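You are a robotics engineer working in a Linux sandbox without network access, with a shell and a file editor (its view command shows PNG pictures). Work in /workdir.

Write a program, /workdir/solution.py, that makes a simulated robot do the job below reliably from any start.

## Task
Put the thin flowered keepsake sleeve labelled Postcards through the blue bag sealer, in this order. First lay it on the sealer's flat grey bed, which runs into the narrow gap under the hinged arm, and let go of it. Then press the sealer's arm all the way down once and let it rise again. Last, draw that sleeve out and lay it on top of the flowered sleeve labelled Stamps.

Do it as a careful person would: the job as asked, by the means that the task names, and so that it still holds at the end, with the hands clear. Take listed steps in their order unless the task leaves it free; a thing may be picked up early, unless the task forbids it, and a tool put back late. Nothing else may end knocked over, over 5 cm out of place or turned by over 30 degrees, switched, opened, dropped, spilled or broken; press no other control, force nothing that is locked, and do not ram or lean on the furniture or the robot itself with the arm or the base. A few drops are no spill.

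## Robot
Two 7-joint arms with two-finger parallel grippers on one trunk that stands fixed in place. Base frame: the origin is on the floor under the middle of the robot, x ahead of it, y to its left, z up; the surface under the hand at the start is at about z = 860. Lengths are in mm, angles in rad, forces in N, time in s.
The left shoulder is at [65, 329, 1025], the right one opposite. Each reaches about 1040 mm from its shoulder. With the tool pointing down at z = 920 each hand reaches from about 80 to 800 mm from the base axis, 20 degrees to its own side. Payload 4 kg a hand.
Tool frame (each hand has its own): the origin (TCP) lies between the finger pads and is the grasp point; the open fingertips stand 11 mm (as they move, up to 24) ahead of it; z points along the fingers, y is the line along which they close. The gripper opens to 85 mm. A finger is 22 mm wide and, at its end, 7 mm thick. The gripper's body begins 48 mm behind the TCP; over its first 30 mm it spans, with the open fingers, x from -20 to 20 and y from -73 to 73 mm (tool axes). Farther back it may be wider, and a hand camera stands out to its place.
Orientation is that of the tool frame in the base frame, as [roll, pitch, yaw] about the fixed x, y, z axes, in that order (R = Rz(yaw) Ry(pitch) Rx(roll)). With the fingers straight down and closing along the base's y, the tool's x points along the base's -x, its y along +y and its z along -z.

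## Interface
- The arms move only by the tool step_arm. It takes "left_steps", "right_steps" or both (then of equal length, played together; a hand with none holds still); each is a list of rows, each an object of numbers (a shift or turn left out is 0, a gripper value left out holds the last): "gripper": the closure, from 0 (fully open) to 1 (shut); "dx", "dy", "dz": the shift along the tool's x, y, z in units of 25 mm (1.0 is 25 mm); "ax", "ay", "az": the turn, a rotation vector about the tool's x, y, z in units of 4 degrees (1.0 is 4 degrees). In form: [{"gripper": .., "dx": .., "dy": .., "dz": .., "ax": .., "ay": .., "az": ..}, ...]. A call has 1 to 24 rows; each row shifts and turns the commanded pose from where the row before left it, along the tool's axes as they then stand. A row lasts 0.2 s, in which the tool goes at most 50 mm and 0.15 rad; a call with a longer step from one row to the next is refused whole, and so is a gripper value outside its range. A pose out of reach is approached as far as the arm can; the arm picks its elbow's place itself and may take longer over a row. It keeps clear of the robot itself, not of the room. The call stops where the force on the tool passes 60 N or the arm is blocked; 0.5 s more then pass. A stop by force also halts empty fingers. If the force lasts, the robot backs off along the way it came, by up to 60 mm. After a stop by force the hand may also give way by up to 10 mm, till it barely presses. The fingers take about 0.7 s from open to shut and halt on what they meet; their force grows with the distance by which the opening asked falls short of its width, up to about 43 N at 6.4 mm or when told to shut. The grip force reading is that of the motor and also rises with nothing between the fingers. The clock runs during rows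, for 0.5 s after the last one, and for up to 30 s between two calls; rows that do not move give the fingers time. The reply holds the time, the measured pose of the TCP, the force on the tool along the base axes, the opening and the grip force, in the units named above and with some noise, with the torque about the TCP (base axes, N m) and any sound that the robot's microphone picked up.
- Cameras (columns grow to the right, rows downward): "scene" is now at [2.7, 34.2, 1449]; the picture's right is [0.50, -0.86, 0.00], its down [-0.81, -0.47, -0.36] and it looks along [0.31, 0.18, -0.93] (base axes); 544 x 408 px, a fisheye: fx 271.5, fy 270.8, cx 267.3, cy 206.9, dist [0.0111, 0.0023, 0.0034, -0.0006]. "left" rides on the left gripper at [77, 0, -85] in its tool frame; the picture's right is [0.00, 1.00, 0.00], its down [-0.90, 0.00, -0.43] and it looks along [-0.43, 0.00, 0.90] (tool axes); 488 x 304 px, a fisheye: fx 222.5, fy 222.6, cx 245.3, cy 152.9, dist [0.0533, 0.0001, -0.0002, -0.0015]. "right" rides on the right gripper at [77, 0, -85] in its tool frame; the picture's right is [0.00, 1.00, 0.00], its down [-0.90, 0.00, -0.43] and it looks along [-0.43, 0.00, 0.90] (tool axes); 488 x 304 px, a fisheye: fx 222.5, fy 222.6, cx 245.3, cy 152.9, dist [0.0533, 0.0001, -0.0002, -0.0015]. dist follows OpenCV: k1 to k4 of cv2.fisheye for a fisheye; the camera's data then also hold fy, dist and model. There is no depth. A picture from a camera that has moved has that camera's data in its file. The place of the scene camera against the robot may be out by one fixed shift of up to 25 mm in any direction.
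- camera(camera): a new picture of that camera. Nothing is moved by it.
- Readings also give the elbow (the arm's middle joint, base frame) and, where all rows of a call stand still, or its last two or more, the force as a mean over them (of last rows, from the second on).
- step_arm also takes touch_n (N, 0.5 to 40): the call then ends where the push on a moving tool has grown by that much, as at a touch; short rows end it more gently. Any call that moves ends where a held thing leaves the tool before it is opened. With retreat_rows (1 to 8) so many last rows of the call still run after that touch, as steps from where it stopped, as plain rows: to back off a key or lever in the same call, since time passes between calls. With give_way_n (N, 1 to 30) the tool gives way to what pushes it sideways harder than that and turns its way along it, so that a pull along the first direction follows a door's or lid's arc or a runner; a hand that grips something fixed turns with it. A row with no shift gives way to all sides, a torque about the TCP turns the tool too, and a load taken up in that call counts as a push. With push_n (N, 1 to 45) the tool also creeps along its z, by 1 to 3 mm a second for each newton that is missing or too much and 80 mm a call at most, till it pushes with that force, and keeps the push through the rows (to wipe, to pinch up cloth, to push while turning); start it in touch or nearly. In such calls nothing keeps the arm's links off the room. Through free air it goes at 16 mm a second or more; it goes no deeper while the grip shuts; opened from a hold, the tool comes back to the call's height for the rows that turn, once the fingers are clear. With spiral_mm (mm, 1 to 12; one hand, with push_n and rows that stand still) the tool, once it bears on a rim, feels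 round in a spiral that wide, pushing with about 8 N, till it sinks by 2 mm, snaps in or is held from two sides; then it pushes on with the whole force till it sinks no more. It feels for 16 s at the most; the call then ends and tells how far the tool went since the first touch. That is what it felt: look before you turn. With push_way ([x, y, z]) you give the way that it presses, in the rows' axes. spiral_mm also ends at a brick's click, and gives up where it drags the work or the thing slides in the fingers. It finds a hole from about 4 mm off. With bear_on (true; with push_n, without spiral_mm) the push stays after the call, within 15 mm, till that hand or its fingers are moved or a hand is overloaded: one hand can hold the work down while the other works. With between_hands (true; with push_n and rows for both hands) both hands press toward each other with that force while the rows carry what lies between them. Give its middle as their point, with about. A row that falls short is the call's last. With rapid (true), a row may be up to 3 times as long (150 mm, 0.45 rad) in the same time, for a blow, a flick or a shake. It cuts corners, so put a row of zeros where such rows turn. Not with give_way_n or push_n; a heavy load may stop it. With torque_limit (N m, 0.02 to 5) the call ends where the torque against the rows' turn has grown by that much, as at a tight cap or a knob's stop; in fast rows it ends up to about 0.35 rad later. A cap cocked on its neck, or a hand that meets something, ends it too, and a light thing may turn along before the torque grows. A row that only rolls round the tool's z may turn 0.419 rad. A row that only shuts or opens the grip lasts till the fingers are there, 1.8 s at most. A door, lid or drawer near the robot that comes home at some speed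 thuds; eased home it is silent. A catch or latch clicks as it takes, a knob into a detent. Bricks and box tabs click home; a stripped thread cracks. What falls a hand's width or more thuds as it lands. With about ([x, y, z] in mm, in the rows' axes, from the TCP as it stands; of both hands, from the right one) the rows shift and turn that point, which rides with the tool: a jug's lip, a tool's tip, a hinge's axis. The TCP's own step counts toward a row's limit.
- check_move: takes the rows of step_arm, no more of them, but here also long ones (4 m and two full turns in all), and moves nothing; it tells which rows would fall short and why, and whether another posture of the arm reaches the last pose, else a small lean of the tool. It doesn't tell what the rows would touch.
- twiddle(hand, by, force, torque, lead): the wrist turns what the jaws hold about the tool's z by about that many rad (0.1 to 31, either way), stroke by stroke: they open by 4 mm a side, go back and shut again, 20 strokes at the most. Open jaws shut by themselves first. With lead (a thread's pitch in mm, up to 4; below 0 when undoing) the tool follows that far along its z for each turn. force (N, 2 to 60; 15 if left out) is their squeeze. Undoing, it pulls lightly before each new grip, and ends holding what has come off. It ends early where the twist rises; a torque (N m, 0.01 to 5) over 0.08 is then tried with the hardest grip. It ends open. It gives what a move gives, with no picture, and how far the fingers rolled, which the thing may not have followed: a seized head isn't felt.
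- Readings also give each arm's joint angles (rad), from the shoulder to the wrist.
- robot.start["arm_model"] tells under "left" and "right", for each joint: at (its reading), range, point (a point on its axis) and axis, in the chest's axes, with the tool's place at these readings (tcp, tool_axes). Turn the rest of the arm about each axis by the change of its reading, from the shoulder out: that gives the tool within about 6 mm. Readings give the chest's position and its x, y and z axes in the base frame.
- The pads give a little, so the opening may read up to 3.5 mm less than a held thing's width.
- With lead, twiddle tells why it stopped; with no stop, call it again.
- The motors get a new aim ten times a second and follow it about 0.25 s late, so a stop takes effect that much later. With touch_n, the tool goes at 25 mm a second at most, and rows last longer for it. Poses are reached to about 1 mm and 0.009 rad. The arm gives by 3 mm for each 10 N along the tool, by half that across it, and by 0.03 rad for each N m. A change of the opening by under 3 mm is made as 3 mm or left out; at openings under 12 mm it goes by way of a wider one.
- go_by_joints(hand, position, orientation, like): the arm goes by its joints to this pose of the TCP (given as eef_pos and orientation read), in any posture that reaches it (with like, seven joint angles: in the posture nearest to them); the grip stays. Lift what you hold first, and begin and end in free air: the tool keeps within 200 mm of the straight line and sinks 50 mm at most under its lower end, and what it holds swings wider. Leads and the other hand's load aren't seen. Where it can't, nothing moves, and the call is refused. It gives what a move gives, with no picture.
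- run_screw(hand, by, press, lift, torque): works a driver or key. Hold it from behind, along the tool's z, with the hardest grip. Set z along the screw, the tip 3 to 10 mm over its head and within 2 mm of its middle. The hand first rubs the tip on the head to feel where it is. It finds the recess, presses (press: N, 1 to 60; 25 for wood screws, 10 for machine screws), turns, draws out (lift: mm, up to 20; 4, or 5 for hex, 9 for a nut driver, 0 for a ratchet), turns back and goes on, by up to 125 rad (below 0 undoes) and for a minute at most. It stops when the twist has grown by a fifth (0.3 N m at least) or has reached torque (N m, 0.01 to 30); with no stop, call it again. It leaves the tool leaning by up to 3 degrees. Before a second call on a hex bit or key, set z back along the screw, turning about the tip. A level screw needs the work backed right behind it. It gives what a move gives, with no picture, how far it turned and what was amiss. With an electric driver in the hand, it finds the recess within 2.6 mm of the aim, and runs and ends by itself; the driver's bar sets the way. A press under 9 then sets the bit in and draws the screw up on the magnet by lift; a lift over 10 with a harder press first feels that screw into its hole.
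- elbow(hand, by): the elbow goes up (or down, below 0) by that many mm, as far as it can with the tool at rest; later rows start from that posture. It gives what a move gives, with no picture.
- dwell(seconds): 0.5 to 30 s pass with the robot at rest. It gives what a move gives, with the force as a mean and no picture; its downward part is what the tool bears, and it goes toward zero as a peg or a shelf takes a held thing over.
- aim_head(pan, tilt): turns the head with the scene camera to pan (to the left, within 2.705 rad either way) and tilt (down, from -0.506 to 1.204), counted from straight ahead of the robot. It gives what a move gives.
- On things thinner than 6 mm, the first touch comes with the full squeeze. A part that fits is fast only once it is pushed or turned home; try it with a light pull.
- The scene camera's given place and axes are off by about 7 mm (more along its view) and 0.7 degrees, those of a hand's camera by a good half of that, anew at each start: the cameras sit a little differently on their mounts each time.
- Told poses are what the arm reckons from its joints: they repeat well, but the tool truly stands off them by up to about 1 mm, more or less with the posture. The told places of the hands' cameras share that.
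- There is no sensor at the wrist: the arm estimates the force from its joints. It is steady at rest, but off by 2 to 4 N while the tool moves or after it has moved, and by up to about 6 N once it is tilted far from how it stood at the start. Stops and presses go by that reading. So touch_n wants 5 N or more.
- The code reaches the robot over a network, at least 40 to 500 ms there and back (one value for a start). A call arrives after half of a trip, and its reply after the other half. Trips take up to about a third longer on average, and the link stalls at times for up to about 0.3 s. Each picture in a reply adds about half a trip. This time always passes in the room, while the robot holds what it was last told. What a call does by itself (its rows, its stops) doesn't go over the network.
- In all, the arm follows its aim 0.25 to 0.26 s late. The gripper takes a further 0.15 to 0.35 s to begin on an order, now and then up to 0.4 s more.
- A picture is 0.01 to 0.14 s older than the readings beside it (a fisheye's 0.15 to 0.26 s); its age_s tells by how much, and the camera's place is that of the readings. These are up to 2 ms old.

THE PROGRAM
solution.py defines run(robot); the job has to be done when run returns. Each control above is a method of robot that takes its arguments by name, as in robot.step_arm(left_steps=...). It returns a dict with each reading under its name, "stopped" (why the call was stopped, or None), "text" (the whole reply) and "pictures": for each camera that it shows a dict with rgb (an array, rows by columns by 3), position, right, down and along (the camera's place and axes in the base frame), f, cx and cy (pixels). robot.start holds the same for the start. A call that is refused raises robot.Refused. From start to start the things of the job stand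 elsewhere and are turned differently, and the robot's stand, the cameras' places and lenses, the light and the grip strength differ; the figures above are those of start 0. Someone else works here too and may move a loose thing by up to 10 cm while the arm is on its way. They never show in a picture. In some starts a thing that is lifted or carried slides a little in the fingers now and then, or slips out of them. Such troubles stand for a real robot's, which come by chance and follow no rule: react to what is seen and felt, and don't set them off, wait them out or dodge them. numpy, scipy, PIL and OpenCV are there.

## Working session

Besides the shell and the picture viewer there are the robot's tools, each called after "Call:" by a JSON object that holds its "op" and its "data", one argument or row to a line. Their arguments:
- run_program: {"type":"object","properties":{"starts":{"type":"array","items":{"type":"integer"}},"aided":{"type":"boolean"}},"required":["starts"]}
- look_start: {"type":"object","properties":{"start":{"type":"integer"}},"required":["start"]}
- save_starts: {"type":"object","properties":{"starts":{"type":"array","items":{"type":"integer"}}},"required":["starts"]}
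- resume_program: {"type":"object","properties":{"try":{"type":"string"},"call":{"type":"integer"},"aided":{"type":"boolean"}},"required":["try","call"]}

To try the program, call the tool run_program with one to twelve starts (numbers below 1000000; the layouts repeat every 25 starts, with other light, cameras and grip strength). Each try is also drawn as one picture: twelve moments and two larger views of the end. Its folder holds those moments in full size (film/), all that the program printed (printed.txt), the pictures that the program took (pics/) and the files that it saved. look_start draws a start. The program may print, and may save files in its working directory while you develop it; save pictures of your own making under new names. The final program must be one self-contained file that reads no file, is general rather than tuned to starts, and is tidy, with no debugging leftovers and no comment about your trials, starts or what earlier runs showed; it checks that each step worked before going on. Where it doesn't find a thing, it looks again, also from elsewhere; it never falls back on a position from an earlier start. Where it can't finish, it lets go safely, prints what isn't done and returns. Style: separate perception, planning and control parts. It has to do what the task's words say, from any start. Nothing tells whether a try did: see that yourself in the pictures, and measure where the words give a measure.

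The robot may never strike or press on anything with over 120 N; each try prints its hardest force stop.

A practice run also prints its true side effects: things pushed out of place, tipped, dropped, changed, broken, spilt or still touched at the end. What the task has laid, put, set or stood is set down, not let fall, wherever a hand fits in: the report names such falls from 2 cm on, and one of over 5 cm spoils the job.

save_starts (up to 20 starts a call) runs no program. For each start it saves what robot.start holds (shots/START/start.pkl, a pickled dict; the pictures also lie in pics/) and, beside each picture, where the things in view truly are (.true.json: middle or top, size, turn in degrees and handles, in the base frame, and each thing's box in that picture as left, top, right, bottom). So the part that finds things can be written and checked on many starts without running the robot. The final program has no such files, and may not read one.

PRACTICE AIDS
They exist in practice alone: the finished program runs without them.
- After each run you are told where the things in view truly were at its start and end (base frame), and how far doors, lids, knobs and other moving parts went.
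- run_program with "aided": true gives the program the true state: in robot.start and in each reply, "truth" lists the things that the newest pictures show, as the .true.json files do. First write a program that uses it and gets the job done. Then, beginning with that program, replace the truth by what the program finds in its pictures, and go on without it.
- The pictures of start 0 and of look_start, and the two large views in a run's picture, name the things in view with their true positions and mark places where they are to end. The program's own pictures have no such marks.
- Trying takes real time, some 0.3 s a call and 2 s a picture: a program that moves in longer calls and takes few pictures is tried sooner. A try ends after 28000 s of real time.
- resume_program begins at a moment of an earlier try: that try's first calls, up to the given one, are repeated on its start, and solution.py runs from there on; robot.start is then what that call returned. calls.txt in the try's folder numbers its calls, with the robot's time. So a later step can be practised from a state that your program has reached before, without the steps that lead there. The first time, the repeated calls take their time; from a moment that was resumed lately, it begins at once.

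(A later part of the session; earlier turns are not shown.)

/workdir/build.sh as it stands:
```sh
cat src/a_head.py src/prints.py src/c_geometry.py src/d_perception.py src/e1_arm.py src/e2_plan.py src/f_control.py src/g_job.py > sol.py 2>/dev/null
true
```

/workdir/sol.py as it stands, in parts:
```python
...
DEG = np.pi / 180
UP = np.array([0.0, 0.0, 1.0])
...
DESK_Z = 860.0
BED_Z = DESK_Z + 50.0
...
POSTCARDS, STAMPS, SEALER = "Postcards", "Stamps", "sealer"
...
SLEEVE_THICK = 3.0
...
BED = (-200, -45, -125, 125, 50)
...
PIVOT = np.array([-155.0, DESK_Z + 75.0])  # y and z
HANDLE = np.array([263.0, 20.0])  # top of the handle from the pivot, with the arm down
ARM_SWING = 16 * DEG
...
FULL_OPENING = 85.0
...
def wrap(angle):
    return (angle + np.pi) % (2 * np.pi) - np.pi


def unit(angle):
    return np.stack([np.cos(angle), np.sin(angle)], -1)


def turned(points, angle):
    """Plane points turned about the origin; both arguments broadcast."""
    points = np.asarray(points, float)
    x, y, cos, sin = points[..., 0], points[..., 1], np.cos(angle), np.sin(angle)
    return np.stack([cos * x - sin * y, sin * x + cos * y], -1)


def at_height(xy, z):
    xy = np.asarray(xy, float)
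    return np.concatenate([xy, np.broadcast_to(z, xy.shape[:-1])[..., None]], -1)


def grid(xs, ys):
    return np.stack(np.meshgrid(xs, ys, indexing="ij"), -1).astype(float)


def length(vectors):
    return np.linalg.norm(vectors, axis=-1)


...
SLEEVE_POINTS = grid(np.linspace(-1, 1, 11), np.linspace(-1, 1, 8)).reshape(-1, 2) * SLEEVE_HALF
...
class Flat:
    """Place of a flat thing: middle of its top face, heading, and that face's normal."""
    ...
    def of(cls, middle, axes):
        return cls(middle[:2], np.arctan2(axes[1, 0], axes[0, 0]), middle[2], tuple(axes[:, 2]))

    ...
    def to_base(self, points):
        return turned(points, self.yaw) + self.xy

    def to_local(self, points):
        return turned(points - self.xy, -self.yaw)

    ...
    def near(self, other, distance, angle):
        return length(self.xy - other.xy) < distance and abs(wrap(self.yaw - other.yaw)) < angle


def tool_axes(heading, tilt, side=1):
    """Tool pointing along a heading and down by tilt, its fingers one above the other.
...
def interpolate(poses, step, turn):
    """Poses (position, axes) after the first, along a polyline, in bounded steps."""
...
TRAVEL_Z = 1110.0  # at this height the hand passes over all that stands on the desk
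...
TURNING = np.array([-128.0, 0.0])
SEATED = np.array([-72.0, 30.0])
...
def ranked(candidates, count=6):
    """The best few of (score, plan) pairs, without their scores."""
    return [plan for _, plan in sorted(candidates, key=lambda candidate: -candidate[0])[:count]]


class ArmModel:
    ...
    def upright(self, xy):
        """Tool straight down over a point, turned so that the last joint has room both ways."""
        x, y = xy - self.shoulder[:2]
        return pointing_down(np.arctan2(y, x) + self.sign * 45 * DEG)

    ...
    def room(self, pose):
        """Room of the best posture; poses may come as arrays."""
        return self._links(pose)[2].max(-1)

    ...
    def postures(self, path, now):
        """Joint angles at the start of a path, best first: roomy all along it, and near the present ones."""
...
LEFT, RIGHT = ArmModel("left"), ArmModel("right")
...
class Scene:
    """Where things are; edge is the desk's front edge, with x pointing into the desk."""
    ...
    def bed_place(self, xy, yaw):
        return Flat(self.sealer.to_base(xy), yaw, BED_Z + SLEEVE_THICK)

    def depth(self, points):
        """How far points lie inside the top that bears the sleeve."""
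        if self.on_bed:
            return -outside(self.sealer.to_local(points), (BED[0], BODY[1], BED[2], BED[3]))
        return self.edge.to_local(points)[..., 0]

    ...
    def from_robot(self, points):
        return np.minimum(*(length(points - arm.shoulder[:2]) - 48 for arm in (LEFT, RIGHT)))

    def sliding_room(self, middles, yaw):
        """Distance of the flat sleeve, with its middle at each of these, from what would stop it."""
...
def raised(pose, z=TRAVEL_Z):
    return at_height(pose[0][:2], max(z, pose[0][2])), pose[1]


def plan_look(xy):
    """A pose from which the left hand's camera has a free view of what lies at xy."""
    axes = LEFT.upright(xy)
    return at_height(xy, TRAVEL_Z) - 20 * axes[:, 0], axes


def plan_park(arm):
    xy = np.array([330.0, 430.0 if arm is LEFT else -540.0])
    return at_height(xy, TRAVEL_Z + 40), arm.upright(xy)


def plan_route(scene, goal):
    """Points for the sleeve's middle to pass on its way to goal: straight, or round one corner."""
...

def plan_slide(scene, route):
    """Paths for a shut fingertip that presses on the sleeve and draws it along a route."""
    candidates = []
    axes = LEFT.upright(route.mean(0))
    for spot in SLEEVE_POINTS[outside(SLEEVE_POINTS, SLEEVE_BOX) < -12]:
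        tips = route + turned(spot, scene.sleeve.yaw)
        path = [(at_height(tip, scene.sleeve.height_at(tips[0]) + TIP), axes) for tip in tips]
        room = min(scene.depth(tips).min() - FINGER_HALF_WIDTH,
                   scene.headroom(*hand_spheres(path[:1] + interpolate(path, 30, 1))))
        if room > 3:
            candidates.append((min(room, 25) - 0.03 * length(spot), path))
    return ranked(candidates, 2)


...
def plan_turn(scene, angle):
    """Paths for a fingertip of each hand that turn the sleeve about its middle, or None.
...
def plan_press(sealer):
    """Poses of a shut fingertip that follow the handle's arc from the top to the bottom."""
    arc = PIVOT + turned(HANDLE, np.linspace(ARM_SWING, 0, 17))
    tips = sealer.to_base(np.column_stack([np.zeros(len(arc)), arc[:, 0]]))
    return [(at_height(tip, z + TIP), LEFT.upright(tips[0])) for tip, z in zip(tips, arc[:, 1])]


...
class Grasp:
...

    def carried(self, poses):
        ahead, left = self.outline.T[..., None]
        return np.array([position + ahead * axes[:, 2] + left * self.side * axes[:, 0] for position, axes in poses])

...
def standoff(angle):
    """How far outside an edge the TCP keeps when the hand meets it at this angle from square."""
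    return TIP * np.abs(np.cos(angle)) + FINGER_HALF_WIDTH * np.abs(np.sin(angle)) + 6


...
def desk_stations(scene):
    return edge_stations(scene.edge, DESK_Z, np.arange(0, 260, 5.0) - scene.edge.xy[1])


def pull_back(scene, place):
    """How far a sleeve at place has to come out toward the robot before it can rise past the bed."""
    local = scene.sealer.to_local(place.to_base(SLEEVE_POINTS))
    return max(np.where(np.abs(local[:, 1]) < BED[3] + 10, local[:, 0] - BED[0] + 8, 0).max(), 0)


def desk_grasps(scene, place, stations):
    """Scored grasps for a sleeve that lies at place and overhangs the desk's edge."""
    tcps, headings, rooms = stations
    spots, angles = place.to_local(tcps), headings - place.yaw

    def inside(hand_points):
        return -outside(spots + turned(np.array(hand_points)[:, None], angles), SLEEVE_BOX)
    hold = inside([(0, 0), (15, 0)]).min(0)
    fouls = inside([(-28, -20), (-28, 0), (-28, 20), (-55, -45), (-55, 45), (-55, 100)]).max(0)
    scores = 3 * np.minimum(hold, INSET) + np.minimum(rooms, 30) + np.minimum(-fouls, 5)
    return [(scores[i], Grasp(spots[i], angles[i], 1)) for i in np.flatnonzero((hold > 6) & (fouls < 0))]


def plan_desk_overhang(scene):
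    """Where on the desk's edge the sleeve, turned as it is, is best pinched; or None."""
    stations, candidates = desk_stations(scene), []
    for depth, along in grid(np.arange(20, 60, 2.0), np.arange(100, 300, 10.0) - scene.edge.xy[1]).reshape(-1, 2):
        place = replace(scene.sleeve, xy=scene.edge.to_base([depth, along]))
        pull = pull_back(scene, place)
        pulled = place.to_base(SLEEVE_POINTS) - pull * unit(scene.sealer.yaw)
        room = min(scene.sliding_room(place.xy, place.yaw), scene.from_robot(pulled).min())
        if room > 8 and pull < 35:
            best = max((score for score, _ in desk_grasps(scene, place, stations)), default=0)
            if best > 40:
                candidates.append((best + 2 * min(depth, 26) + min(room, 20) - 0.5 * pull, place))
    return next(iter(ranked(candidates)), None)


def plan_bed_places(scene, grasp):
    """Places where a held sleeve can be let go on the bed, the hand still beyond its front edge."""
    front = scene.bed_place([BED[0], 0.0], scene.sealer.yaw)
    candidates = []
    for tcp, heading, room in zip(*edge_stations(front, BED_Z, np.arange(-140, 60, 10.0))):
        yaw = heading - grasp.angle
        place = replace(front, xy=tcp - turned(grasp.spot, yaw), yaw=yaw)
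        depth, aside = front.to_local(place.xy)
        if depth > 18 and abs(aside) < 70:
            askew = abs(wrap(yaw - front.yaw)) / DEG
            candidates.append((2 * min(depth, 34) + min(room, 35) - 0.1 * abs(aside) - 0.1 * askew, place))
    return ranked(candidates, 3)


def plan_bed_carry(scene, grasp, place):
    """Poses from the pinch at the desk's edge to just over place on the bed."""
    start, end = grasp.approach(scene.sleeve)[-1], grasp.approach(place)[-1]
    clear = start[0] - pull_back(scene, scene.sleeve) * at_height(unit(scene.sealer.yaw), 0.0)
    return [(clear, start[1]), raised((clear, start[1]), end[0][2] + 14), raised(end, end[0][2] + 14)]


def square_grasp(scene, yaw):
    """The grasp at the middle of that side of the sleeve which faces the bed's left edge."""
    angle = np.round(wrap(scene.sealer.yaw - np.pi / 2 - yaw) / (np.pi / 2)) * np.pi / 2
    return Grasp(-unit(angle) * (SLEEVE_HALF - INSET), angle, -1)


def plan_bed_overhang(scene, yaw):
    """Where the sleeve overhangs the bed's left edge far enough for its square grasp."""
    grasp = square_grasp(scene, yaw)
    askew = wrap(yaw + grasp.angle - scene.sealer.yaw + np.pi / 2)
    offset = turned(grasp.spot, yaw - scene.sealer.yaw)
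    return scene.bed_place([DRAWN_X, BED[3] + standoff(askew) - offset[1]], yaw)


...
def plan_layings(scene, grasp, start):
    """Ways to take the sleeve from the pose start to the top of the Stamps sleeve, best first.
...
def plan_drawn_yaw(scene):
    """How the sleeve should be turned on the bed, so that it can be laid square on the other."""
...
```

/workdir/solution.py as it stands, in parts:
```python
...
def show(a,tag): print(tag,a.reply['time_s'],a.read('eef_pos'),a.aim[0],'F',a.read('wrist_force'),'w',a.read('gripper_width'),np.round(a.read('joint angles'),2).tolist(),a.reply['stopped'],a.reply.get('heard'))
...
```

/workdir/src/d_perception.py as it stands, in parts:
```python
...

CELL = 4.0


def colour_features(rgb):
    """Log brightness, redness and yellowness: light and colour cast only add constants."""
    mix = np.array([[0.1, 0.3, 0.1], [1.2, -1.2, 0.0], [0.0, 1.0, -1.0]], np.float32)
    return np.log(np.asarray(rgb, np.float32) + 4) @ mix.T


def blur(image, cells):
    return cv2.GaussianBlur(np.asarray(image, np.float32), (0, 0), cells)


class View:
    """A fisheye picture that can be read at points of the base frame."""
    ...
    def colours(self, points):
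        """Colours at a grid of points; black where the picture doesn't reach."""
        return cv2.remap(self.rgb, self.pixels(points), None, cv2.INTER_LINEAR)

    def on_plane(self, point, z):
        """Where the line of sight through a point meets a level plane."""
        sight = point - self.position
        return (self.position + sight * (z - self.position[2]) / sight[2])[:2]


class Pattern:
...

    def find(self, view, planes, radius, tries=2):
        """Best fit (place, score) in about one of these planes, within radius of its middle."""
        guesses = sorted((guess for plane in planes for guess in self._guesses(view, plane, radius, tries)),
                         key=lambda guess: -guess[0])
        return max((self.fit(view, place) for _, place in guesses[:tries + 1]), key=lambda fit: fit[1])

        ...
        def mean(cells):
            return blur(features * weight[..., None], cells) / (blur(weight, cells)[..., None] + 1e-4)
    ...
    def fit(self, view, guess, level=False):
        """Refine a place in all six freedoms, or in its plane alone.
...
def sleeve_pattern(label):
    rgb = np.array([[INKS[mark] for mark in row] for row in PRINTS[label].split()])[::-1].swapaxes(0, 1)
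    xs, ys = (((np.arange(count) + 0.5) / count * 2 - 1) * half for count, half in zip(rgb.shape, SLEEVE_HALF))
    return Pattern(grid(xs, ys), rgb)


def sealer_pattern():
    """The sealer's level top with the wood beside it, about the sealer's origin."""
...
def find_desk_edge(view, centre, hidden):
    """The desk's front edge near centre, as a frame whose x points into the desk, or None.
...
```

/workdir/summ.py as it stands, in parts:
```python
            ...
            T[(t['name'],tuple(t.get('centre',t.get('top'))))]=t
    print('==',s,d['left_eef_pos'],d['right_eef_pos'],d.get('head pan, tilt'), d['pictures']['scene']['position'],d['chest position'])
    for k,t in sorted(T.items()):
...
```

```bash
cd /workdir && cut -c1-140 runs/012_start7/printed.txt | head -40; python - <<'E'
import warnings;warnings.simplefilter('ignore')
from sol import *
for E in (150,200):
  for y in range(60,280,20):
    o=f'{E} {y:4d} '
    for h in range(40,91,5):
        tcp=np.array([E-standoff(h*DEG),y]);u=at_height(unit(h*DEG),0)
        r=[LEFT.room((at_height(tcp,860+up)-back*u,tool_axes(h*DEG,t*DEG))) for back,up,t in ((0,25,6),(0,85,6),(38,115,40),(38,25,25))]
        o+=f' {h}:{min(r):4.0f}/{np.argmin(r)}'
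    print(o)
E
```

```text
 4.9 [ 329.7 -560.9 1149.3] [ 330. -560. 1150.] F [ 1.8  0.  -1.1] w 85.2 [-0.68, 0.1, 0.04, 1.42, -0.01, 1.62, 3.08] None None
[  88.8 -359.9 1442.9]
 7.0 [ 260.   117.2 1099.6] [ 260.  117. 1100.] F [ 1.6  1.1 -0.1] w 85.2 [0.32, -0.04, -0.47, 1.72, -0.02, 1.46, 2.36] None None
125 885
  30   25 2B!     36 2B      20 5B      -4 3O!    -27 3O!    -41 3O!  
  60    2 2B!     32 2B!     35 5B      11 3O     -12 3O!    -23 3O!  
  90  -20 2B!     13 2B!     28 ok      20 ok       3 ok      -6 5B!  
 120  -43 2B!     -5 2B!     19 3B      18 ok      14 ok       9 ok   
 150  -66 2B!    -24 2B!     14 3B      27 ok      25 ok      25 ok   
 180  -52 2B!    -43 2B!      0 2B!     42 ok      41 ok      39 ok   
175 885
  30   39 ok      34 ok      15 3O      -9 3O!    -19 3O!    -35 4J6! 
  60   24 ok      26 ok      21 ok       5 3O      -5 3O!    -16 4J6! 
  90   10 ok      23 ok      21 ok      15 ok       9 ok       0 ok   
 120  -11 2B!     24 ok      25 ok      24 ok      23 ok      15 ok   
 150  -34 2B!     13 2B      38 ok      37 ok      33 ok      30 ok   
 180  -54 2B!     -4 2B!     42 ok      52 ok      48 ok      42 ok   
225 885
  30   24 ok      19 ok      10 3O!      4 3O!     -7 5B!    -30 4J6! 
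  60   30 ok      29 ok      24 ok      13 ok       4 ok     -10 5J6! 
  90   29 ok      30 ok      27 ok      28 ok      16 ok       7 ok   
 120   21 ok      42 ok      40 ok      34 ok      32 ok      22 ok   
 150   -2 2B!     47 ok      53 ok      49 ok      42 ok      36 ok   
 180  -21 2B!     32 ok      58 ok      58 ok      57 ok      48 ok   
235 935
  30   25 ok      21 ok      14 3O       5 3O!     -6 5B!    -29 3J6! 
  60   36 ok      33 ok      25 ok      16 ok       6 ok      -9 4B!  
  90   31 ok      34 ok      33 ok      29 ok      21 ok       7 ok   
 120   27 ok      43 ok      41 ok      35 ok      33 ok      23 ok   
 150    4 3B!     55 ok      54 ok      50 ok      42 ok      36 ok   
 180  -12 3B!     40 ok      66 ok      64 ok      57 ok      50 ok   
335 935
  30   57 ok      49 ok      46 ok      30 ok       8 ok     -28 3J6! 
  60   66 ok      61 ok      49 ok      41 ok      27 ok      -5 5J6! 
  90   75 ok      71 ok      63 ok      49 ok      40 ok      15 ok   
 120   81 ok      71 ok      70 ok      63 ok      52 ok      35 ok   
 150   83 ok      77 ok      74 ok      72 ok      62 ok      51 ok   
 180   84 ok      88 ok      86 ok      80 ok      78 ok      65 ok   
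150   60  40: -58/3 45: -39/3 50: -18/3 55: -11/1 60: -13/1 65: -12/1 70: -14/1 75: -18/3 80: -24/3 85: -18/1 90: -20/1
150   80  40: -62/0 45: -45/0 50: -29/2 55: -13/3 60:  -4/1 65:  -7/1 70:  -4/1 75:  -8/1 80:  -6/1 85:  -6/1 90:  -8/1
150  100  40: -77/3 45: -59/3 50: -41/0 55: -24/0 60:  -7/2 65:   3/1 70:   4/1 75:   3/1 80:   5/1 85:   1/1 90:   1/1
150  120  40: -93/2 45: -74/2 50: -55/2 55: -36/3 60: -17/3 65:   1/0 70:  10/1 75:  13/1 80:  10/1 85:  12/1 90:  12/1
150  140  40:-108/0 45: -88/0 50: -67/0 55: -47/0 60: -27/2 65:  -8/3 70:  12/3 75:  21/1 80:  21/1 85:  22/1 90:  19/1
150  160  40:-110/3 45:-102/3 50: -80/3 55: -58/3 60: -37/0 65: -16/0 70:   4/2 75:  24/3 80:  31/1 85:  28/1 90:  30/1
150  180  40: -97/2 45:-107/2 50: -96/2 55: -75/2 60: -52/2 65: -29/2 70:  -5/2 75:  19/2 80:  39/1 85:  39/1 90:  40/1
150  200  40: -89/2 45:-113/2 50:-115/2 55: -91/2 60: -66/2 65: -42/2 70: -17/2 75:   8/2 80:  33/2 85:  49/1 90:  51/1
150  220  40: -74/2 45: -98/2 50:-116/2 55:-101/2 60: -77/2 65: -51/2 70: -26/2 75:  -0/2 80:  25/2 85:  50/2 90:  57/1
150  240  40: -58/3 45: -84/0 50:-111/1 55:-113/0 60: -86/0 65: -59/0 70: -32/2 75:  -6/2 80:  20/2 85:  45/2 90:  65/0
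150  260  40: -58/3 45: -71/0 50: -99/3 55:-126/3 60: -97/3 65: -68/3 70: -40/0 75: -11/1 80:  17/2 85:  43/2 90:  47/0
200   60  40: -16/2 45:  -4/1 50:  -3/1 55:  -3/1 60:   2/1 65:  -5/1 70: -11/3 75: -13/3 80: -10/1 85: -12/1 90: -14/1
200   80  40: -30/0 45: -10/1 50:  -1/1 55:   6/1 60:   3/1 65:   5/1 70:   6/1 75:   1/1 80:   1/1 85:  -1/1 90:  -4/1
200  100  40: -48/2 45: -26/2 50:  -3/0 55:   6/1 60:   9/1 65:  14/1 70:   9/1 75:  11/1 80:  12/1 85:   6/1 90:   4/1
200  120  40: -67/2 45: -44/2 50: -21/2 55:   3/2 60:  19/1 65:  18/1 70:  18/1 75:  21/1 80:  16/1 85:  16/1 90:  15/1
200  140  40: -85/2 45: -61/2 50: -37/2 55: -13/2 60:  11/2 65:  23/1 70:  28/1 75:  23/1 80:  26/1 85:  27/1 90:  22/1
200  160  40:-101/2 45: -77/2 50: -52/2 55: -27/2 60:  -2/2 65:  22/2 70:  36/1 75:  33/1 80:  36/1 85:  31/1 90:  32/1
200  180  40:-108/0 45: -88/2 50: -64/2 55: -39/2 60: -14/2 65:  11/2 70:  36/2 75:  43/1 80:  44/1 85:  41/1 90:  43/1
200  200  40:-121/0 45:-105/0 50: -77/0 55: -50/0 60: -23/2 65:   2/2 70:  28/2 75:  53/1 80:  48/1 85:  52/1 90:  52/1
200  220  40:-107/3 45:-119/3 50: -91/3 55: -62/3 60: -34/0 65:  -6/0 70:  21/2 75:  47/2 80:  58/1 85:  62/1 90:  57/1
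200  240  40: -89/3 45:-111/3 50: -99/3 55: -72/3 60: -44/3 65: -15/3 70:  14/0 75:  42/0 80:  69/1 85:  72/1 90:  67/1
200  260  40: -70/3 45: -92/3 50: -95/3 55: -76/3 60: -50/3 65: -22/3 70:   7/3 75:  37/0 80:  65/0 85:  72/0 90:  77/0
```

```bash
cd /workdir && cat >> src/d_perception.py <<'E'


class Eyes:
    """Finds things in the cameras' pictures, and keeps how far each camera sits off its given place."""

    CLEAR, FAINT = 0.45, 0.2  # scores of a thing that is well seen, and of one that is mostly hidden

    def __init__(self, robot):
        self.robot = robot
        self.patterns = {POSTCARDS: sleeve_pattern(POSTCARDS), STAMPS: sleeve_pattern(STAMPS),
                         SEALER: sealer_pattern()}
        self.shifts = {}

    def view(self, camera):
        self.robot.dwell(seconds=0.5)
        return View(self.robot.camera(camera=camera)["pictures"][camera], self.shifts.get(camera, (0, 0, 0)))

    def find(self, label, view, centre, radius, least=FAINT):
        """A thing within radius of centre, or None. Unless it clearly leans, it lies on the desk or the bed."""
        pattern = self.patterns[label]
        heights = {POSTCARDS: (DESK_Z + SLEEVE_THICK, BED_Z + SLEEVE_THICK),
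                   STAMPS: (DESK_Z + SLEEVE_THICK,), SEALER: (BED_Z,)}[label]
        place, score = pattern.find(view, [Flat(centre, 0.0, z) for z in heights], radius)
        if label != POSTCARDS or place.tilt < LEANING:
            z = min(heights, key=lambda height: abs(height - place.z))
            place, flat_score = pattern.fit(view, Flat(view.on_plane(place.middle, z), place.yaw, z), level=True)
            score = max(score, flat_score)
        return place if score > least else None

    def still_at(self, label, view, place):
        seen, score = self.patterns[label].fit(view, place, level=True)
        return score > self.FAINT and seen.near(place, 12, 5 * DEG)

    def in_hand(self, view, expected):
        """The Postcards sleeve in the plane in which the hand holds it, or None."""
        pattern = self.patterns[POSTCARDS]
        place, score = pattern.find(view, [expected], 50, level=True)
        return place if score > self.CLEAR else None

    def calibrate_hand(self, camera, views, places):
        """Two views from opposite sides err oppositely; returns whether they were fit for that."""
        error = (places[1].xy - places[0].xy) / 2
        if length(error) > 15 or abs(wrap(places[1].yaw - places[0].yaw)) > 3 * DEG:
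            return False
        self.shifts[camera] = at_height(error, 0.0) @ views[0].axes
        return True

    def calibrate_scene(self, view, known):
        """Shift the scene camera so that it sees things where they are known to be."""
        errors = []
        for label, place in known.items():
            seen, score = self.patterns[label].find(view, [place], 50)
            if score > self.CLEAR:
                sight = (place.middle - view.position) / length(place.middle - view.position)
                errors.append((np.eye(3) - 0.9 * np.outer(sight, sight), place.middle - seen.middle))
        if errors:
            shift = np.linalg.lstsq(np.vstack([weight for weight, _ in errors]),
                                    np.hstack([weight @ error for weight, error in errors]), rcond=None)[0]
            self.shifts["scene"] = self.shifts.get("scene", 0) + shift @ view.axes


def handle_unchanged(views, sealer):
    """Whether two views from one place show the sealer's handle at the same height."""
    top = PIVOT + turned(HANDLE, ARM_SWING)
    points = at_height(sealer.to_base(grid(np.arange(-50, 50, 2.0), top[0] + np.arange(-90, 70, 2.0))), top[1])
    before, after = (colour_features(blur(view.colours(points), 2)) for view in views)
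    return cv2.matchTemplate(before, after, cv2.TM_CCOEFF_NORMED).item() > 0.75
E
python - <<'E'
def sub(path, old, new, count=1):
    s=open(path).read()
    assert old in s, (path, old)
    open(path,'w').write(s.replace(old,new,count))
p='/workdir/src/d_perception.py'
sub(p,'def find(self, view, planes, radius, tries=2):','def find(self, view, planes, radius, level=False, tries=2):')
sub(p,'self.fit(view, place) for _, place','self.fit(view, place, level) for _, place')
sub(p,'CELL = 4.0\n','CELL = 4.0\nLEANING = 11 * DEG  # a sleeve that rests on both desk and bed is tilted by more than this\n')

p='/workdir/src/e2_plan.py'
sub(p,'''def plan_look(xy):
    """A pose from which the left hand's camera has a free view of what lies at xy."""
    axes = LEFT.upright(xy)
''','''def plan_retreat(pose):
    """Poses that take an empty hand up to travelling height; a level one first backs out."""
    position, axes = pose
    tilt, heading = np.arcsin(-np.clip(axes[2, 2], -1, 1)), np.arctan2(axes[1, 2], axes[0, 2])
    if tilt > 55 * DEG or position[2] > TRAVEL_Z - 100:
        return [raised(pose)]
    back, side = position - 38 * at_height(unit(heading), 0.0), np.sign(axes[:2, 0] @ unit(heading + np.pi / 2))
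    clear = back + 90 * UP, tool_axes(heading, max(tilt, 40 * DEG), side)
    return [(back, tool_axes(heading, max(tilt, 25 * DEG), side)), clear, raised(clear)]


def plan_look(arm, xy, spin=0.0):
    """A pose from which a hand's camera has a free view of what lies at xy."""
    axes = Rotation.from_rotvec(spin * UP).as_matrix() @ arm.upright(xy)
''')
sub(p,'def plan_slide(scene, route):','def plan_slide(scene, arm, route):')
sub(p,'axes = LEFT.upright(route.mean(0))','axes = arm.upright(route.mean(0))')
sub(p,'''    def carried(self, poses):''','''    def place(self, pose):
        """Where the sleeve is when the hand holds it at this pose."""
        position, axes = pose
        left = self.side * axes[:, 0]
        hand = np.column_stack([axes[:, 2], left, np.cross(axes[:, 2], left)])
        axes = hand @ Rotation.from_rotvec(-self.angle * UP).as_matrix()
        return Flat.of(position - axes @ at_height(self.spot, -SLEEVE_THICK / 2), axes)

    def seen(self, pose, place):
        """The grasp that a hand at this pose has on a sleeve seen at place."""
        x, y, _ = pose[1][:, 2] @ place.axes
        return replace(self, spot=((pose[0] - place.middle) @ place.axes)[:2], angle=np.arctan2(y, x))

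    def carried(self, poses):''')
s=open(p).read()
a=s.index('def plan_desk_overhang'); b=s.index('def plan_bed_places')
s=s[:a]+'''def rate_overhang(scene, place, stations):
    """How well a sleeve at place on the desk's edge can be pinched and lifted; 0 if it can't."""
    best = max((score for score, _ in desk_grasps(scene, place, stations)), default=0)
    pull = pull_back(scene, place)
    pulled = place.to_base(SLEEVE_POINTS) - pull * unit(scene.sealer.yaw)
    room = min(scene.sliding_room(place.xy, place.yaw), scene.from_robot(pulled).min())
    if best < 35 or room < 3 or pull > 35:
        return 0
    return best + 2 * min(scene.depth(place.xy), 26) + min(room, 20) - 0.5 * pull


def plan_desk_overhang(scene):
    """Where on the desk's edge the sleeve, turned as it is, is best pinched; or None."""
    stations = desk_stations(scene)
    spots = grid(np.arange(20, 60, 2.0), np.arange(100, 300, 10.0) - scene.edge.xy[1]).reshape(-1, 2)
    places = [scene.sleeve] + [replace(scene.sleeve, xy=xy) for xy in scene.edge.to_base(spots)]
    scores = np.array([rate_overhang(scene, place, stations) for place in places])
    if scores.max() == 0:
        return None
    scores[0] *= 1.15
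    return places[np.argmax(scores - 0.02 * np.array([length(place.xy - scene.sleeve.xy) for place in places]))]


'''+s[b:]
open(p,'w').write(s)
sub(p,'np.minimum(rooms, 30) + np.minimum(-fouls, 5)','np.minimum(rooms, 24) + np.minimum(-fouls, 5)')
E
cat > src/f_control.py <<'E'


# ---------------------------------------------------------------------------
# Control
# ---------------------------------------------------------------------------

class Trouble(Exception):
    """A step didn't have the effect that it should."""


class Arm:
    """One arm and its gripper; aim is the pose that was last commanded."""

    MOST_ROWS = 24
    SWING_Z = 1160.0

    def __init__(self, robot, model):
        self.robot, self.model, self.side = robot, model, model.side
        self.reply = robot.start
        self.aim = self.pose

    def read(self, name):
        return np.asarray(self.reply[f"{self.side}_{name}"], float)

    @property
    def pose(self):
        return self.read("eef_pos"), Rotation.from_euler("xyz", self.read("orientation")).as_matrix()

    @property
    def holds(self):
        return SLEEVE_THICK / 3 < self.read("gripper_width") < 2 * SLEEVE_THICK

    def shifted(self, shift):
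        return self.aim[0] + shift, self.aim[1]

    def rows(self, poses):
        rows = []
        for (p0, r0), (p1, r1) in zip([self.aim] + poses, poses):
            values = np.r_[(p1 - p0) @ r0 / 25, Rotation.from_matrix(r0.T @ r1).as_rotvec() / (4 * DEG)]
            rows.append(dict(zip(("dx", "dy", "dz", "ax", "ay", "az"), values.tolist())))
        return rows

    def can_follow(self, poses):
        """Whether the arm gets along these poses from its present posture."""
        try:
            reply = self.robot.check_move(**{f"{self.side}_steps": self.rows(poses[:self.MOST_ROWS])})
        except self.robot.Refused:
            return False
        return not reply.get(f"{self.side} hand would fall short")

    def settle(self, reply, poses, slack=8.0):
        """Take note of where a call along these poses has left the arm."""
        self.reply = reply
        position, axes = self.pose
        if reply["stopped"]:
            self.aim = position, axes
            return
        self.aim = poses[-1]
        if length(position - self.aim[0]) > slack or Rotation.from_matrix(axes.T @ self.aim[1]).magnitude() > 0.08:
            raise Trouble(f"the {self.side} arm fell short of its aim")

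    def play(self, poses, openings=(), slack=8.0, **options):
        """Run one row for each pose; returns why it was stopped, or None."""
        for first in range(0, len(poses), self.MOST_ROWS):
            part = poses[first:first + self.MOST_ROWS]
            rows = self.rows(part)
            for row, opening in zip(rows, openings[first:]):
                row["gripper"] = float(1 - opening / FULL_OPENING)
            self.settle(self.robot.step_arm(**{f"{self.side}_steps": rows}, **options), part, slack)
            if self.reply["stopped"]:
                return self.reply["stopped"]
        return None

    def follow(self, poses, **options):
        stopped = self.play(poses, **options)
        if stopped:
            raise Trouble(f"the {self.side} arm was {stopped}")

    def move(self, *poses, step=35.0, turn=0.14, **options):
        self.follow(interpolate([self.aim, *poses], step, turn), **options)

    def feel(self, pose, force, step=2.0):
        """Go toward a pose until something is touched; returns whether it was."""
        return bool(self.play(interpolate([self.aim, pose], step, 0.05), touch_n=force))

    def grip(self, *openings):
        self.play([self.aim] * (len(openings) + 3), openings)

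    def shut(self):
        if self.read("gripper_width") > 1:
            self.grip(0.0)

    def retreat(self):
        self.move(*plan_retreat(self.aim), step=20)

    def swing(self, pose, like):
        """Go through free air by the joints, into the posture nearest to like; returns whether it could."""
        self.move(raised(self.aim, self.SWING_Z))
        try:
            reply = self.robot.go_by_joints(hand=self.side, position=pose[0].tolist(), like=like.tolist(),
                                            orientation=Rotation.from_matrix(pose[1]).as_euler("xyz").tolist())
        except self.robot.Refused:
            return False
        self.settle(reply, [pose])
        if reply["stopped"]:
            raise Trouble(f"the {self.side} arm was {reply['stopped']}")
        return True

    def reach(self, *paths):
        """Travel to the start of the first path that can be followed to its end; returns its index."""
        if length(self.aim[0] - paths[0][0][0]) < 1 and np.allclose(self.aim[1], paths[0][0][1]) and len(paths[0]) == 1:
            return 0
        aloft = raised(paths[0][0], self.SWING_Z)
        for like in [None, *self.model.postures([aloft, *paths[0]], self.read("joint angles"))]:
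            if like is None or self.swing(aloft, like):
                for index, path in enumerate(paths):
                    way = [raised(self.aim), raised(path[0]), *path]
                    if self.can_follow(way):
                        self.move(*way[:3])
                        return index
        raise Trouble(f"the {self.side} arm found no way to where it is needed")

    def park(self):
        self.reach([plan_park(self.model)])

    def press_on(self, pose, depth):
        """Feel down with the shut fingertips for a top at pose, and press by depth; returns the height's error."""
        if not self.feel((pose[0] - 8 * UP, pose[1]), 5.0):
            raise Trouble(f"the {self.side} hand felt nothing where the sleeve should be")
        self.move((at_height(pose[0][:2], self.aim[0][2] - depth), pose[1]), slack=12)
        return self.aim[0][2] - pose[0][2]


def move_together(paths):
    """Play equally long lists of poses, one for each arm, in one call."""
    robot = next(iter(paths)).robot
    reply = robot.step_arm(**{f"{arm.side}_steps": arm.rows(poses) for arm, poses in paths.items()})
    for arm in paths:
        arm.reply, arm.aim = reply, paths[arm][-1]
    for arm, poses in paths.items():
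        arm.settle(reply, poses, 12.0)
    if reply["stopped"]:
        raise Trouble(f"the arms were {reply['stopped']}")
E
cat > src/g_job.py <<'E'


# ---------------------------------------------------------------------------
# The job
# ---------------------------------------------------------------------------

def lifted(pose, height):
    return pose[0] + height * UP, pose[1]


class Job:
    """Each stage looks, makes one move, and is called again until it finds its work done."""

    DESK_MIDDLE = np.array([380.0, 0.0])

    def __init__(self, robot):
        self.robot = robot
        self.left, self.right = Arm(robot, LEFT), Arm(robot, RIGHT)
        self.eyes = Eyes(robot)
        self.scene = None
        self.drawn_yaw = None
        self.before_press = None

    # Looking

    def nearer_arm(self, xy):
        """The arm that works at xy; the other one gets out of its way."""
        arm, other = (self.left, self.right) if xy[1] > -40 else (self.right, self.left)
        other.park()
        return arm

    def look_down(self, arm, xy, spin=0.0):
        arm.reach([plan_look(arm.model, xy, spin)])
        return self.eyes.view(arm.side)

    def search(self, *labels):
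        """Rough places of things anywhere on the desk: from the head, else from a hand."""
        found = {}

        def views():
            self.right.park()
            self.left.park()
            for pan in (0.0, 0.5, -0.5):
                self.robot.aim_head(pan=pan, tilt=1.2)
                view = self.eyes.view("scene")
                self.robot.aim_head(pan=0.0, tilt=1.2)
                yield view, self.DESK_MIDDLE, 480
            for xy in self.DESK_MIDDLE + [(-80, 170), (40, 170), (-30, -200)]:
                yield self.look_down(self.nearer_arm(xy), xy), xy, 250

        for view, centre, radius in views():
            for label in set(labels) - set(found):
                place = self.eyes.find(label, view, centre, radius, Eyes.CLEAR)
                if place:
                    found[label] = place
            if len(found) == len(labels):
                return [found[label] for label in labels]
        raise Trouble(f"can't find {' or '.join(set(labels) - set(found))}")

    def measure(self, label, xy):
        """Exact place of a thing that was last known at xy, from straight above."""
        for _ in range(4):
            arm = self.nearer_arm(xy)
            spins = (0.0,) if arm.side in self.eyes.shifts else (-np.pi / 2, np.pi / 2)
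            views = [self.look_down(arm, xy, spin) for spin in spins]
            places = [self.eyes.find(label, view, xy, 130) for view in views]
            if not all(places):
                xy = self.search(label)[0].xy
            elif length(places[-1].xy - xy) > 60:
                xy = places[-1].xy
            elif len(views) == 1:
                return places[0]
            elif self.eyes.calibrate_hand(arm.side, views, places):
                return replace(places[0], xy=(places[0].xy + places[1].xy) / 2)
        raise Trouble(f"can't get a clear view of {label}")

    def measure_sealer(self, last):
        xy = last.to_base([BED[0] / 2, 0.0])
        sealer = self.eyes.find(SEALER, self.look_down(self.nearer_arm(xy), xy), last.xy, 130)
        return sealer or self.search(SEALER)[0]

    def survey(self):
        """Find the sleeves, the sealer and the desk's edge."""
        sleeve, sealer = self.search(POSTCARDS, SEALER)
        sleeve = self.measure(POSTCARDS, sleeve.xy)
        sealer = self.measure_sealer(sealer)
        edge = self.measure_edge(sleeve, sealer)
        self.left.park()
        self.eyes.calibrate_scene(self.eyes.view("scene"), {POSTCARDS: sleeve, SEALER: sealer})
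        self.scene = Scene(edge, sealer, self.search(STAMPS)[0], sleeve)
        return True

    def measure_edge(self, sleeve, sealer):
        """The desk's front edge, which has to be seen twice alike and in front of everything."""
        centre, edges = sealer.to_base([BED[0] - 100, 0.0]), []
        for offset in ((0, 0), (-30, -80), (30, 40), (-60, 0)):
            edge = find_desk_edge(self.look_down(self.left, centre + offset), centre, [sleeve])
            if edge and min(edge.to_local(sleeve.xy)[0], edge.to_local(sealer.to_base([BED[0], 0]))[0]) > 0:
                if any(edge.near(other, 5, 2 * DEG) for other in edges):
                    return edge
                edges.append(edge)
        raise Trouble("can't find the desk's edge")

    def observe(self):
        self.scene.sleeve = self.measure(POSTCARDS, self.scene.sleeve.xy)

    def confirm(self, arm):
        if not self.eyes.still_at(POSTCARDS, self.eyes.view(arm.side), self.scene.sleeve):
            raise Trouble("the sleeve isn't where it was")

    # Moves

    def slide(self, goal):
        """Draw the sleeve with a fingertip until its middle is at goal."""
        scene = self.scene
        arm = self.nearer_arm(scene.sleeve.xy)
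        paths = plan_slide(scene, arm.model, plan_route(scene, goal))
        if not paths:
            raise Trouble("there is no room for a fingertip on the sleeve")
        arm.shut()
        path = paths[arm.reach(*([lifted(path[0], 10), *path] for path in paths))]
        error = arm.press_on(path[0], 2.5)
        self.confirm(arm)
        arm.move(*(lifted(pose, error) for pose in path[1:]), step=10, slack=12)
        arm.retreat()
        scene.sleeve = replace(scene.sleeve, xy=goal)

    def turn(self, angle):
        """Turn the sleeve with a fingertip of each hand, by the angle or a fair share of it."""
        strokes = np.ceil(abs(angle) / (50 * DEG))
        paths = next(filter(None, (plan_turn(self.scene, angle / (strokes + more)) for more in range(3))), None)
        if not paths:
            raise Trouble("there is no room to turn the sleeve")
        strokes = {}
        for arm, path in zip((self.left, self.right), paths):
            arm.shut()
            arm.reach([lifted(path[0], 12), *path])
            error = arm.press_on(path[0], 5.5)
            self.confirm(arm)
            strokes[arm] = [lifted(pose, error) for pose in path[1:]]
        move_together(strokes)
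        move_together({arm: interpolate([arm.aim, lifted(arm.aim, 60)], 12, 1) for arm in strokes})
        self.right.park()

    def turn_on_bed(self, yaw):
        spot = self.scene.sealer.to_base(TURNING)
        if length(self.scene.sleeve.xy - spot) > 15:
            self.slide(spot)
        else:
            self.turn(wrap(yaw - self.scene.sleeve.yaw))

    def pinch(self, grasp, onward):
        """Take the overhanging sleeve by its faces, in a posture that can go on along one of these ways."""
        arm, approach = self.left, grasp.approach(self.scene.sleeve)
        self.right.park()
        arm.reach(*(approach + way for way in onward))
        arm.grip(grasp.opening)
        self.confirm(arm)
        arm.move(approach[1], step=15)
        if arm.feel(approach[2], 10.0, step=5) and length(arm.aim[0] - approach[2][0]) > 6:
            raise Trouble("a finger met something beside the sleeve")
        arm.grip(*np.linspace(grasp.opening, 0, 5)[1:], 0.0, 0.0, 0.0)
        if not arm.holds:
            raise Trouble("the fingers closed on nothing")

    def let_go(self, grasp):
        """Lower the pinched edge by opening slowly, and draw the hand out."""
        self.left.grip(*np.linspace(10, grasp.opening, 8), grasp.opening)
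        self.left.retreat()

    def check_grasp(self, grasp, view):
        """The grasp as it now is; the sleeve may have slid in the fingers."""
        if not self.left.holds:
            raise Trouble("the sleeve slipped out of the fingers")
        expected = grasp.place(self.left.pose)
        place = self.eyes.in_hand(view, expected)
        return grasp if place is None or place.near(expected, 7, 3 * DEG) else grasp.seen(self.left.pose, place)

    def lift_to_bed(self):
        """One move toward getting the sleeve from the desk onto the bed."""
        scene = self.scene
        place = plan_desk_overhang(scene)
        if place is None:
            self.turn(wrap(2 * (scene.edge.yaw + np.pi / 2 - scene.sleeve.yaw)) / 2)
        elif place is not scene.sleeve:
            self.slide(place.xy)
        else:
            self.carry_to_bed(ranked(desk_grasps(scene, place, desk_stations(scene)))[0])

    def carry_to_bed(self, grasp):
        scene, arm = self.scene, self.left

        def ways():
            return [(place, plan_bed_carry(scene, grasp, place) + grasp.approach(place)[::-1])
                    for place in plan_bed_places(scene, grasp)]
        if not ways():
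            raise Trouble("there is no place on the bed within reach")
        self.pinch(grasp, [way for _, way in ways()])
        arm.move(*ways()[0][1][:2], step=12)
        grasp = self.check_grasp(grasp, self.eyes.view("scene"))
        place, way = next(((place, way) for place, way in ways() if arm.can_follow(way[2:])), (None, None))
        if place is None:
            raise Trouble("there is no way to the bed")
        arm.move(way[2], step=15, turn=0.07)
        arm.move(way[3], step=5)
        self.let_go(grasp)
        scene.sleeve = place

    def carry_to_stamps(self):
        scene, arm = self.scene, self.left
        grasp = square_grasp(scene, scene.sleeve.yaw)

        def way(laying):
            return laying.carry + [laying.lower[0], laying.lower[10], *plan_retreat(laying.lower[-1])]
        layings = plan_layings(scene, grasp, grasp.approach(scene.sleeve)[-1])
        if not layings:
            raise Trouble("there is no way to the Stamps sleeve")
        self.pinch(grasp, [way(laying) for laying in layings])
        for _ in range(4):
            laying = next((laying for laying in layings if arm.can_follow(way(laying))), None)
            if laying is None:
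                raise Trouble("there is no way to the Stamps sleeve")
            arm.move(*laying.carry, step=15, turn=0.07)
            view, stamps = self.eyes.view("scene"), scene.stamps
            held = self.check_grasp(grasp, view)
            self.check_stamps(view, self.eyes.view(arm.side))
            if held is grasp and scene.stamps is stamps:
                break
            grasp = held
            layings = plan_layings(scene, grasp, arm.aim)
        arm.move(lifted(laying.lower[0], 15), step=12)
        arm.move(laying.lower[0], step=4)
        arm.follow(laying.lower[1:], openings=laying.openings[1:])
        arm.retreat()
        scene.sleeve = replace(scene.sleeve, xy=scene.stamps.xy)

    def check_stamps(self, *views):
        """Take note if the Stamps sleeve is seen elsewhere than it was."""
        for view in views:
            place = self.eyes.find(STAMPS, view, self.scene.stamps.xy, 130)
            if place:
                if not place.near(self.scene.stamps, 15, 6 * DEG):
                    self.scene.stamps = place
                return

    def press(self):
        """Follow the handle down until it goes no farther."""
        scene, arm = self.scene, self.left
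        path = plan_press(scene.sealer)
        arm.shut()
        before = self.look_down(arm, path[0][0][:2])
        arm.reach([lifted(path[0], 20), path[0], path[-1]])
        self.confirm(arm)
        arm.move(path[0], step=6, slack=40)
        arm.follow(path[1:-3], slack=40)
        stalls = 0
        while stalls < 2 and arm.pose[0][2] > path[-1][0][2] - 10:
            height = arm.pose[0][2]
            stopped = arm.play([(at_height(path[-3][0][:2], arm.aim[0][2] - 4), path[-1][1])], slack=45)
            stalls = 2 if stopped else (stalls + 1) * (height - arm.pose[0][2] < 1.2)
        if stalls == 2 and arm.pose[0][2] < path[-1][0][2] + 18:
            self.before_press = before
        self.robot.dwell(seconds=1.0)
        arm.move(*path[-4::-4], lifted(path[0], 20), step=8, slack=45)

    # Stages

    def load(self):
        """Lay the sleeve on the bed, with its open end under the arm."""
        scene = self.scene
        self.observe()
        if not scene.on_bed:
            self.lift_to_bed()
            return False
        scene.sealer = self.measure_sealer(scene.sealer)
        seated = scene.bed_place(SEATED, scene.sealer.yaw)
        if abs(wrap(scene.sleeve.yaw - seated.yaw)) > 6 * DEG:
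            self.turn_on_bed(seated.yaw)
        elif length(scene.sleeve.xy - seated.xy) > 8:
            self.slide(seated.xy)
        else:
            return True
        return False

    def seal(self):
        """Press the arm down once, and see it risen."""
        if not self.before_press:
            if self.load():
                self.press()
            return False
        xy = plan_press(self.scene.sealer)[0][0][:2]
        return handle_unchanged((self.before_press, self.look_down(self.left, xy)), self.scene.sealer)

    def stack(self):
        """Draw the sleeve out and lay it on the Stamps sleeve."""
        scene = self.scene
        self.observe()
        if not scene.on_bed:
            if length(scene.sleeve.xy - scene.stamps.xy) < 30:
                return True
            self.lift_to_bed()
            return False
        if self.drawn_yaw is None:
            self.check_stamps(self.eyes.view("scene"))
            self.drawn_yaw = plan_drawn_yaw(scene)
        overhang = plan_bed_overhang(scene, scene.sleeve.yaw)
        if abs(wrap(scene.sleeve.yaw - self.drawn_yaw)) > 12 * DEG:
            self.turn_on_bed(self.drawn_yaw)
        elif (np.abs(turned(scene.sleeve.xy - overhang.xy, -scene.sealer.yaw)) > [12, 4]).any():
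            self.slide(overhang.xy)
        else:
            self.carry_to_stamps()
        return False

    def recover(self):
        for arm in (self.left, self.right):
            try:
                arm.retreat()
            except Trouble as trouble:
                print(f"While backing off: {trouble}.")

    def persist(self, stage):
        """Call a stage until it is done; returns whether it got there."""
        troubles = 0
        for _ in range(30):
            try:
                if stage():
                    return True
            except Trouble as trouble:
                print(f"Trouble: {trouble}.")
                self.recover()
                troubles += 1
                if troubles == 3:
                    break
        return False


def run(robot):
    job = Job(robot)
    stages = [("finding the things", job.survey), ("laying the sleeve on the bed", job.load),
              ("pressing the arm", job.seal), ("laying the sleeve on the Stamps sleeve", job.stack)]
    while stages and job.persist(stages[0][1]):
        stages.pop(0)
    job.persist(lambda: job.left.park() or job.right.park() or True)
    print("Not done: " + "; ".join(name for name, _ in stages) + "." if stages else "Done.")
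E
cat > dbg.py <<'E'


# ---- debugging harness ----
import time as _time
np.set_printoptions(precision=0, suppress=True, linewidth=200)
_S = {"t": 0, "truth": {}, "last": None}
def _f(p):
    if p is None: return None
    return f"({p.xy[0]:.0f},{p.xy[1]:.0f},{p.z:.0f} y{wrap(p.yaw)/DEG:.0f}" + (f" t{p.tilt/DEG:.0f})" if p.tilt > 0.01 else ")")
def _log(*a): print(f"{_S['t']:.0f}#{_S.get('n',0)}", *a, flush=True)
def _wrap(cls, name, show):
    old = getattr(cls, name)
    def new(self, *a, **k):
        r = old(self, *a, **k)
        s = show(self, r, *a, **k)
        if s: _log(name, s)
        return r
    setattr(cls, name, new)
def _pre(cls, name, show):
    old = getattr(cls, name)
    def new(self, *a, **k):
        _log(">>", name, show(self, *a, **k))
        return old(self, *a, **k)
    setattr(cls, name, new)
class _Spy:
    def __init__(self, robot): self._r = robot; self.start = robot.start; self.Refused = robot.Refused
    def __getattr__(self, n):
        f = getattr(self._r, n)
        def call(**k):
            _S["n"] = _S.get("n", 0) + 1
            try: d = f(**k)
            except self.Refused as e:
                _log("REFUSED", n, str(e)[:110]); raise
            _S["t"] = d.get("time_s", _S["t"])
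            if n == "check_move":
                for s in ("left", "right"):
                    if d.get(s + " hand would fall short"): _log("  short", s, d[s + " hand would fall short"][:120])
            elif d.get("stopped") and "as was asked" not in d["stopped"]: _log("STOPPED", d["stopped"][:160], d["left_eef_pos"], d["left_wrist_force"])
            if n == "go_by_joints": _log("  swing", np.round(d[k["hand"] + "_joint angles"], 1).tolist())
            if d.get("heard"): _log("HEARD", d["heard"])
            if n == "camera" and d.get("truth"):
                T = sorted(f"{t['name'][:6]}({t['centre'][0]:.0f},{t['centre'][1]:.0f},{t['centre'][2]:.0f} y{(t['yaw']+270)%360-180:.0f} t{t['tilt']:.0f})" for t in d["truth"] if t["name"] in ("keepsake sleeve", "bag sealer"))
                new = [t for t in T if t not in _S["truth"]]
                for t in new: _S["truth"][t] = 1
                if new: _log("    TRUE", *new)
            return d
        return call
_wrap(Job, "measure", lambda s, r, l, *a: f"{l} {_f(r)}")
_wrap(Job, "measure_sealer", lambda s, r, *a: _f(r))
_wrap(Job, "measure_edge", lambda s, r, *a: f"{_f(r)} {r.yaw/DEG:.1f}")
_wrap(Job, "search", lambda s, r, *a: f"{a} {[_f(p) for p in r]}")
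_wrap(Eyes, "calibrate_scene", lambda s, r, *a: str(s.shifts))
_wrap(Eyes, "in_hand", lambda s, r, v, e: f"{_f(r)} expected {_f(e)}")
_wrap(Eyes, "still_at", lambda s, r, l, v, p: (lambda q: None if r and q[1] > 0.4 and q[0].near(p, 6, 3*DEG) else f"{r} {_f(q[0])} {q[1]:.2f}")(s.patterns[l].fit(v, p, level=True)))
_wrap(Job, "check_stamps", lambda s, r, *a: _f(s.scene.stamps))
_wrap(Job, "pinch", lambda s, r, *a: f"w {s.left.read('gripper_width')} q {np.round(s.left.read('joint angles'),1).tolist()}")
_wrap(Job, "press", lambda s, r, *a: f"ok {s.before_press is not None}")
_pre(Job, "slide", lambda s, g: g)
_pre(Job, "turn", lambda s, a: round(a / DEG))
_pre(Job, "carry_to_bed", lambda s, g: f"{g.spot} h{wrap(g.angle+s.scene.sleeve.yaw)/DEG:.0f}")
_pre(Job, "carry_to_stamps", lambda s: "")
_pre(Job, "press", lambda s: "")
_run = run
def run(robot):
    _run(_Spy(robot)); _log("end")
E
cat > dev.sh <<'E'
sh build.sh; cat sol.py dbg.py > solution.py; python -c "import solution"
E
sh dev.sh
```

```text
(no output)
```

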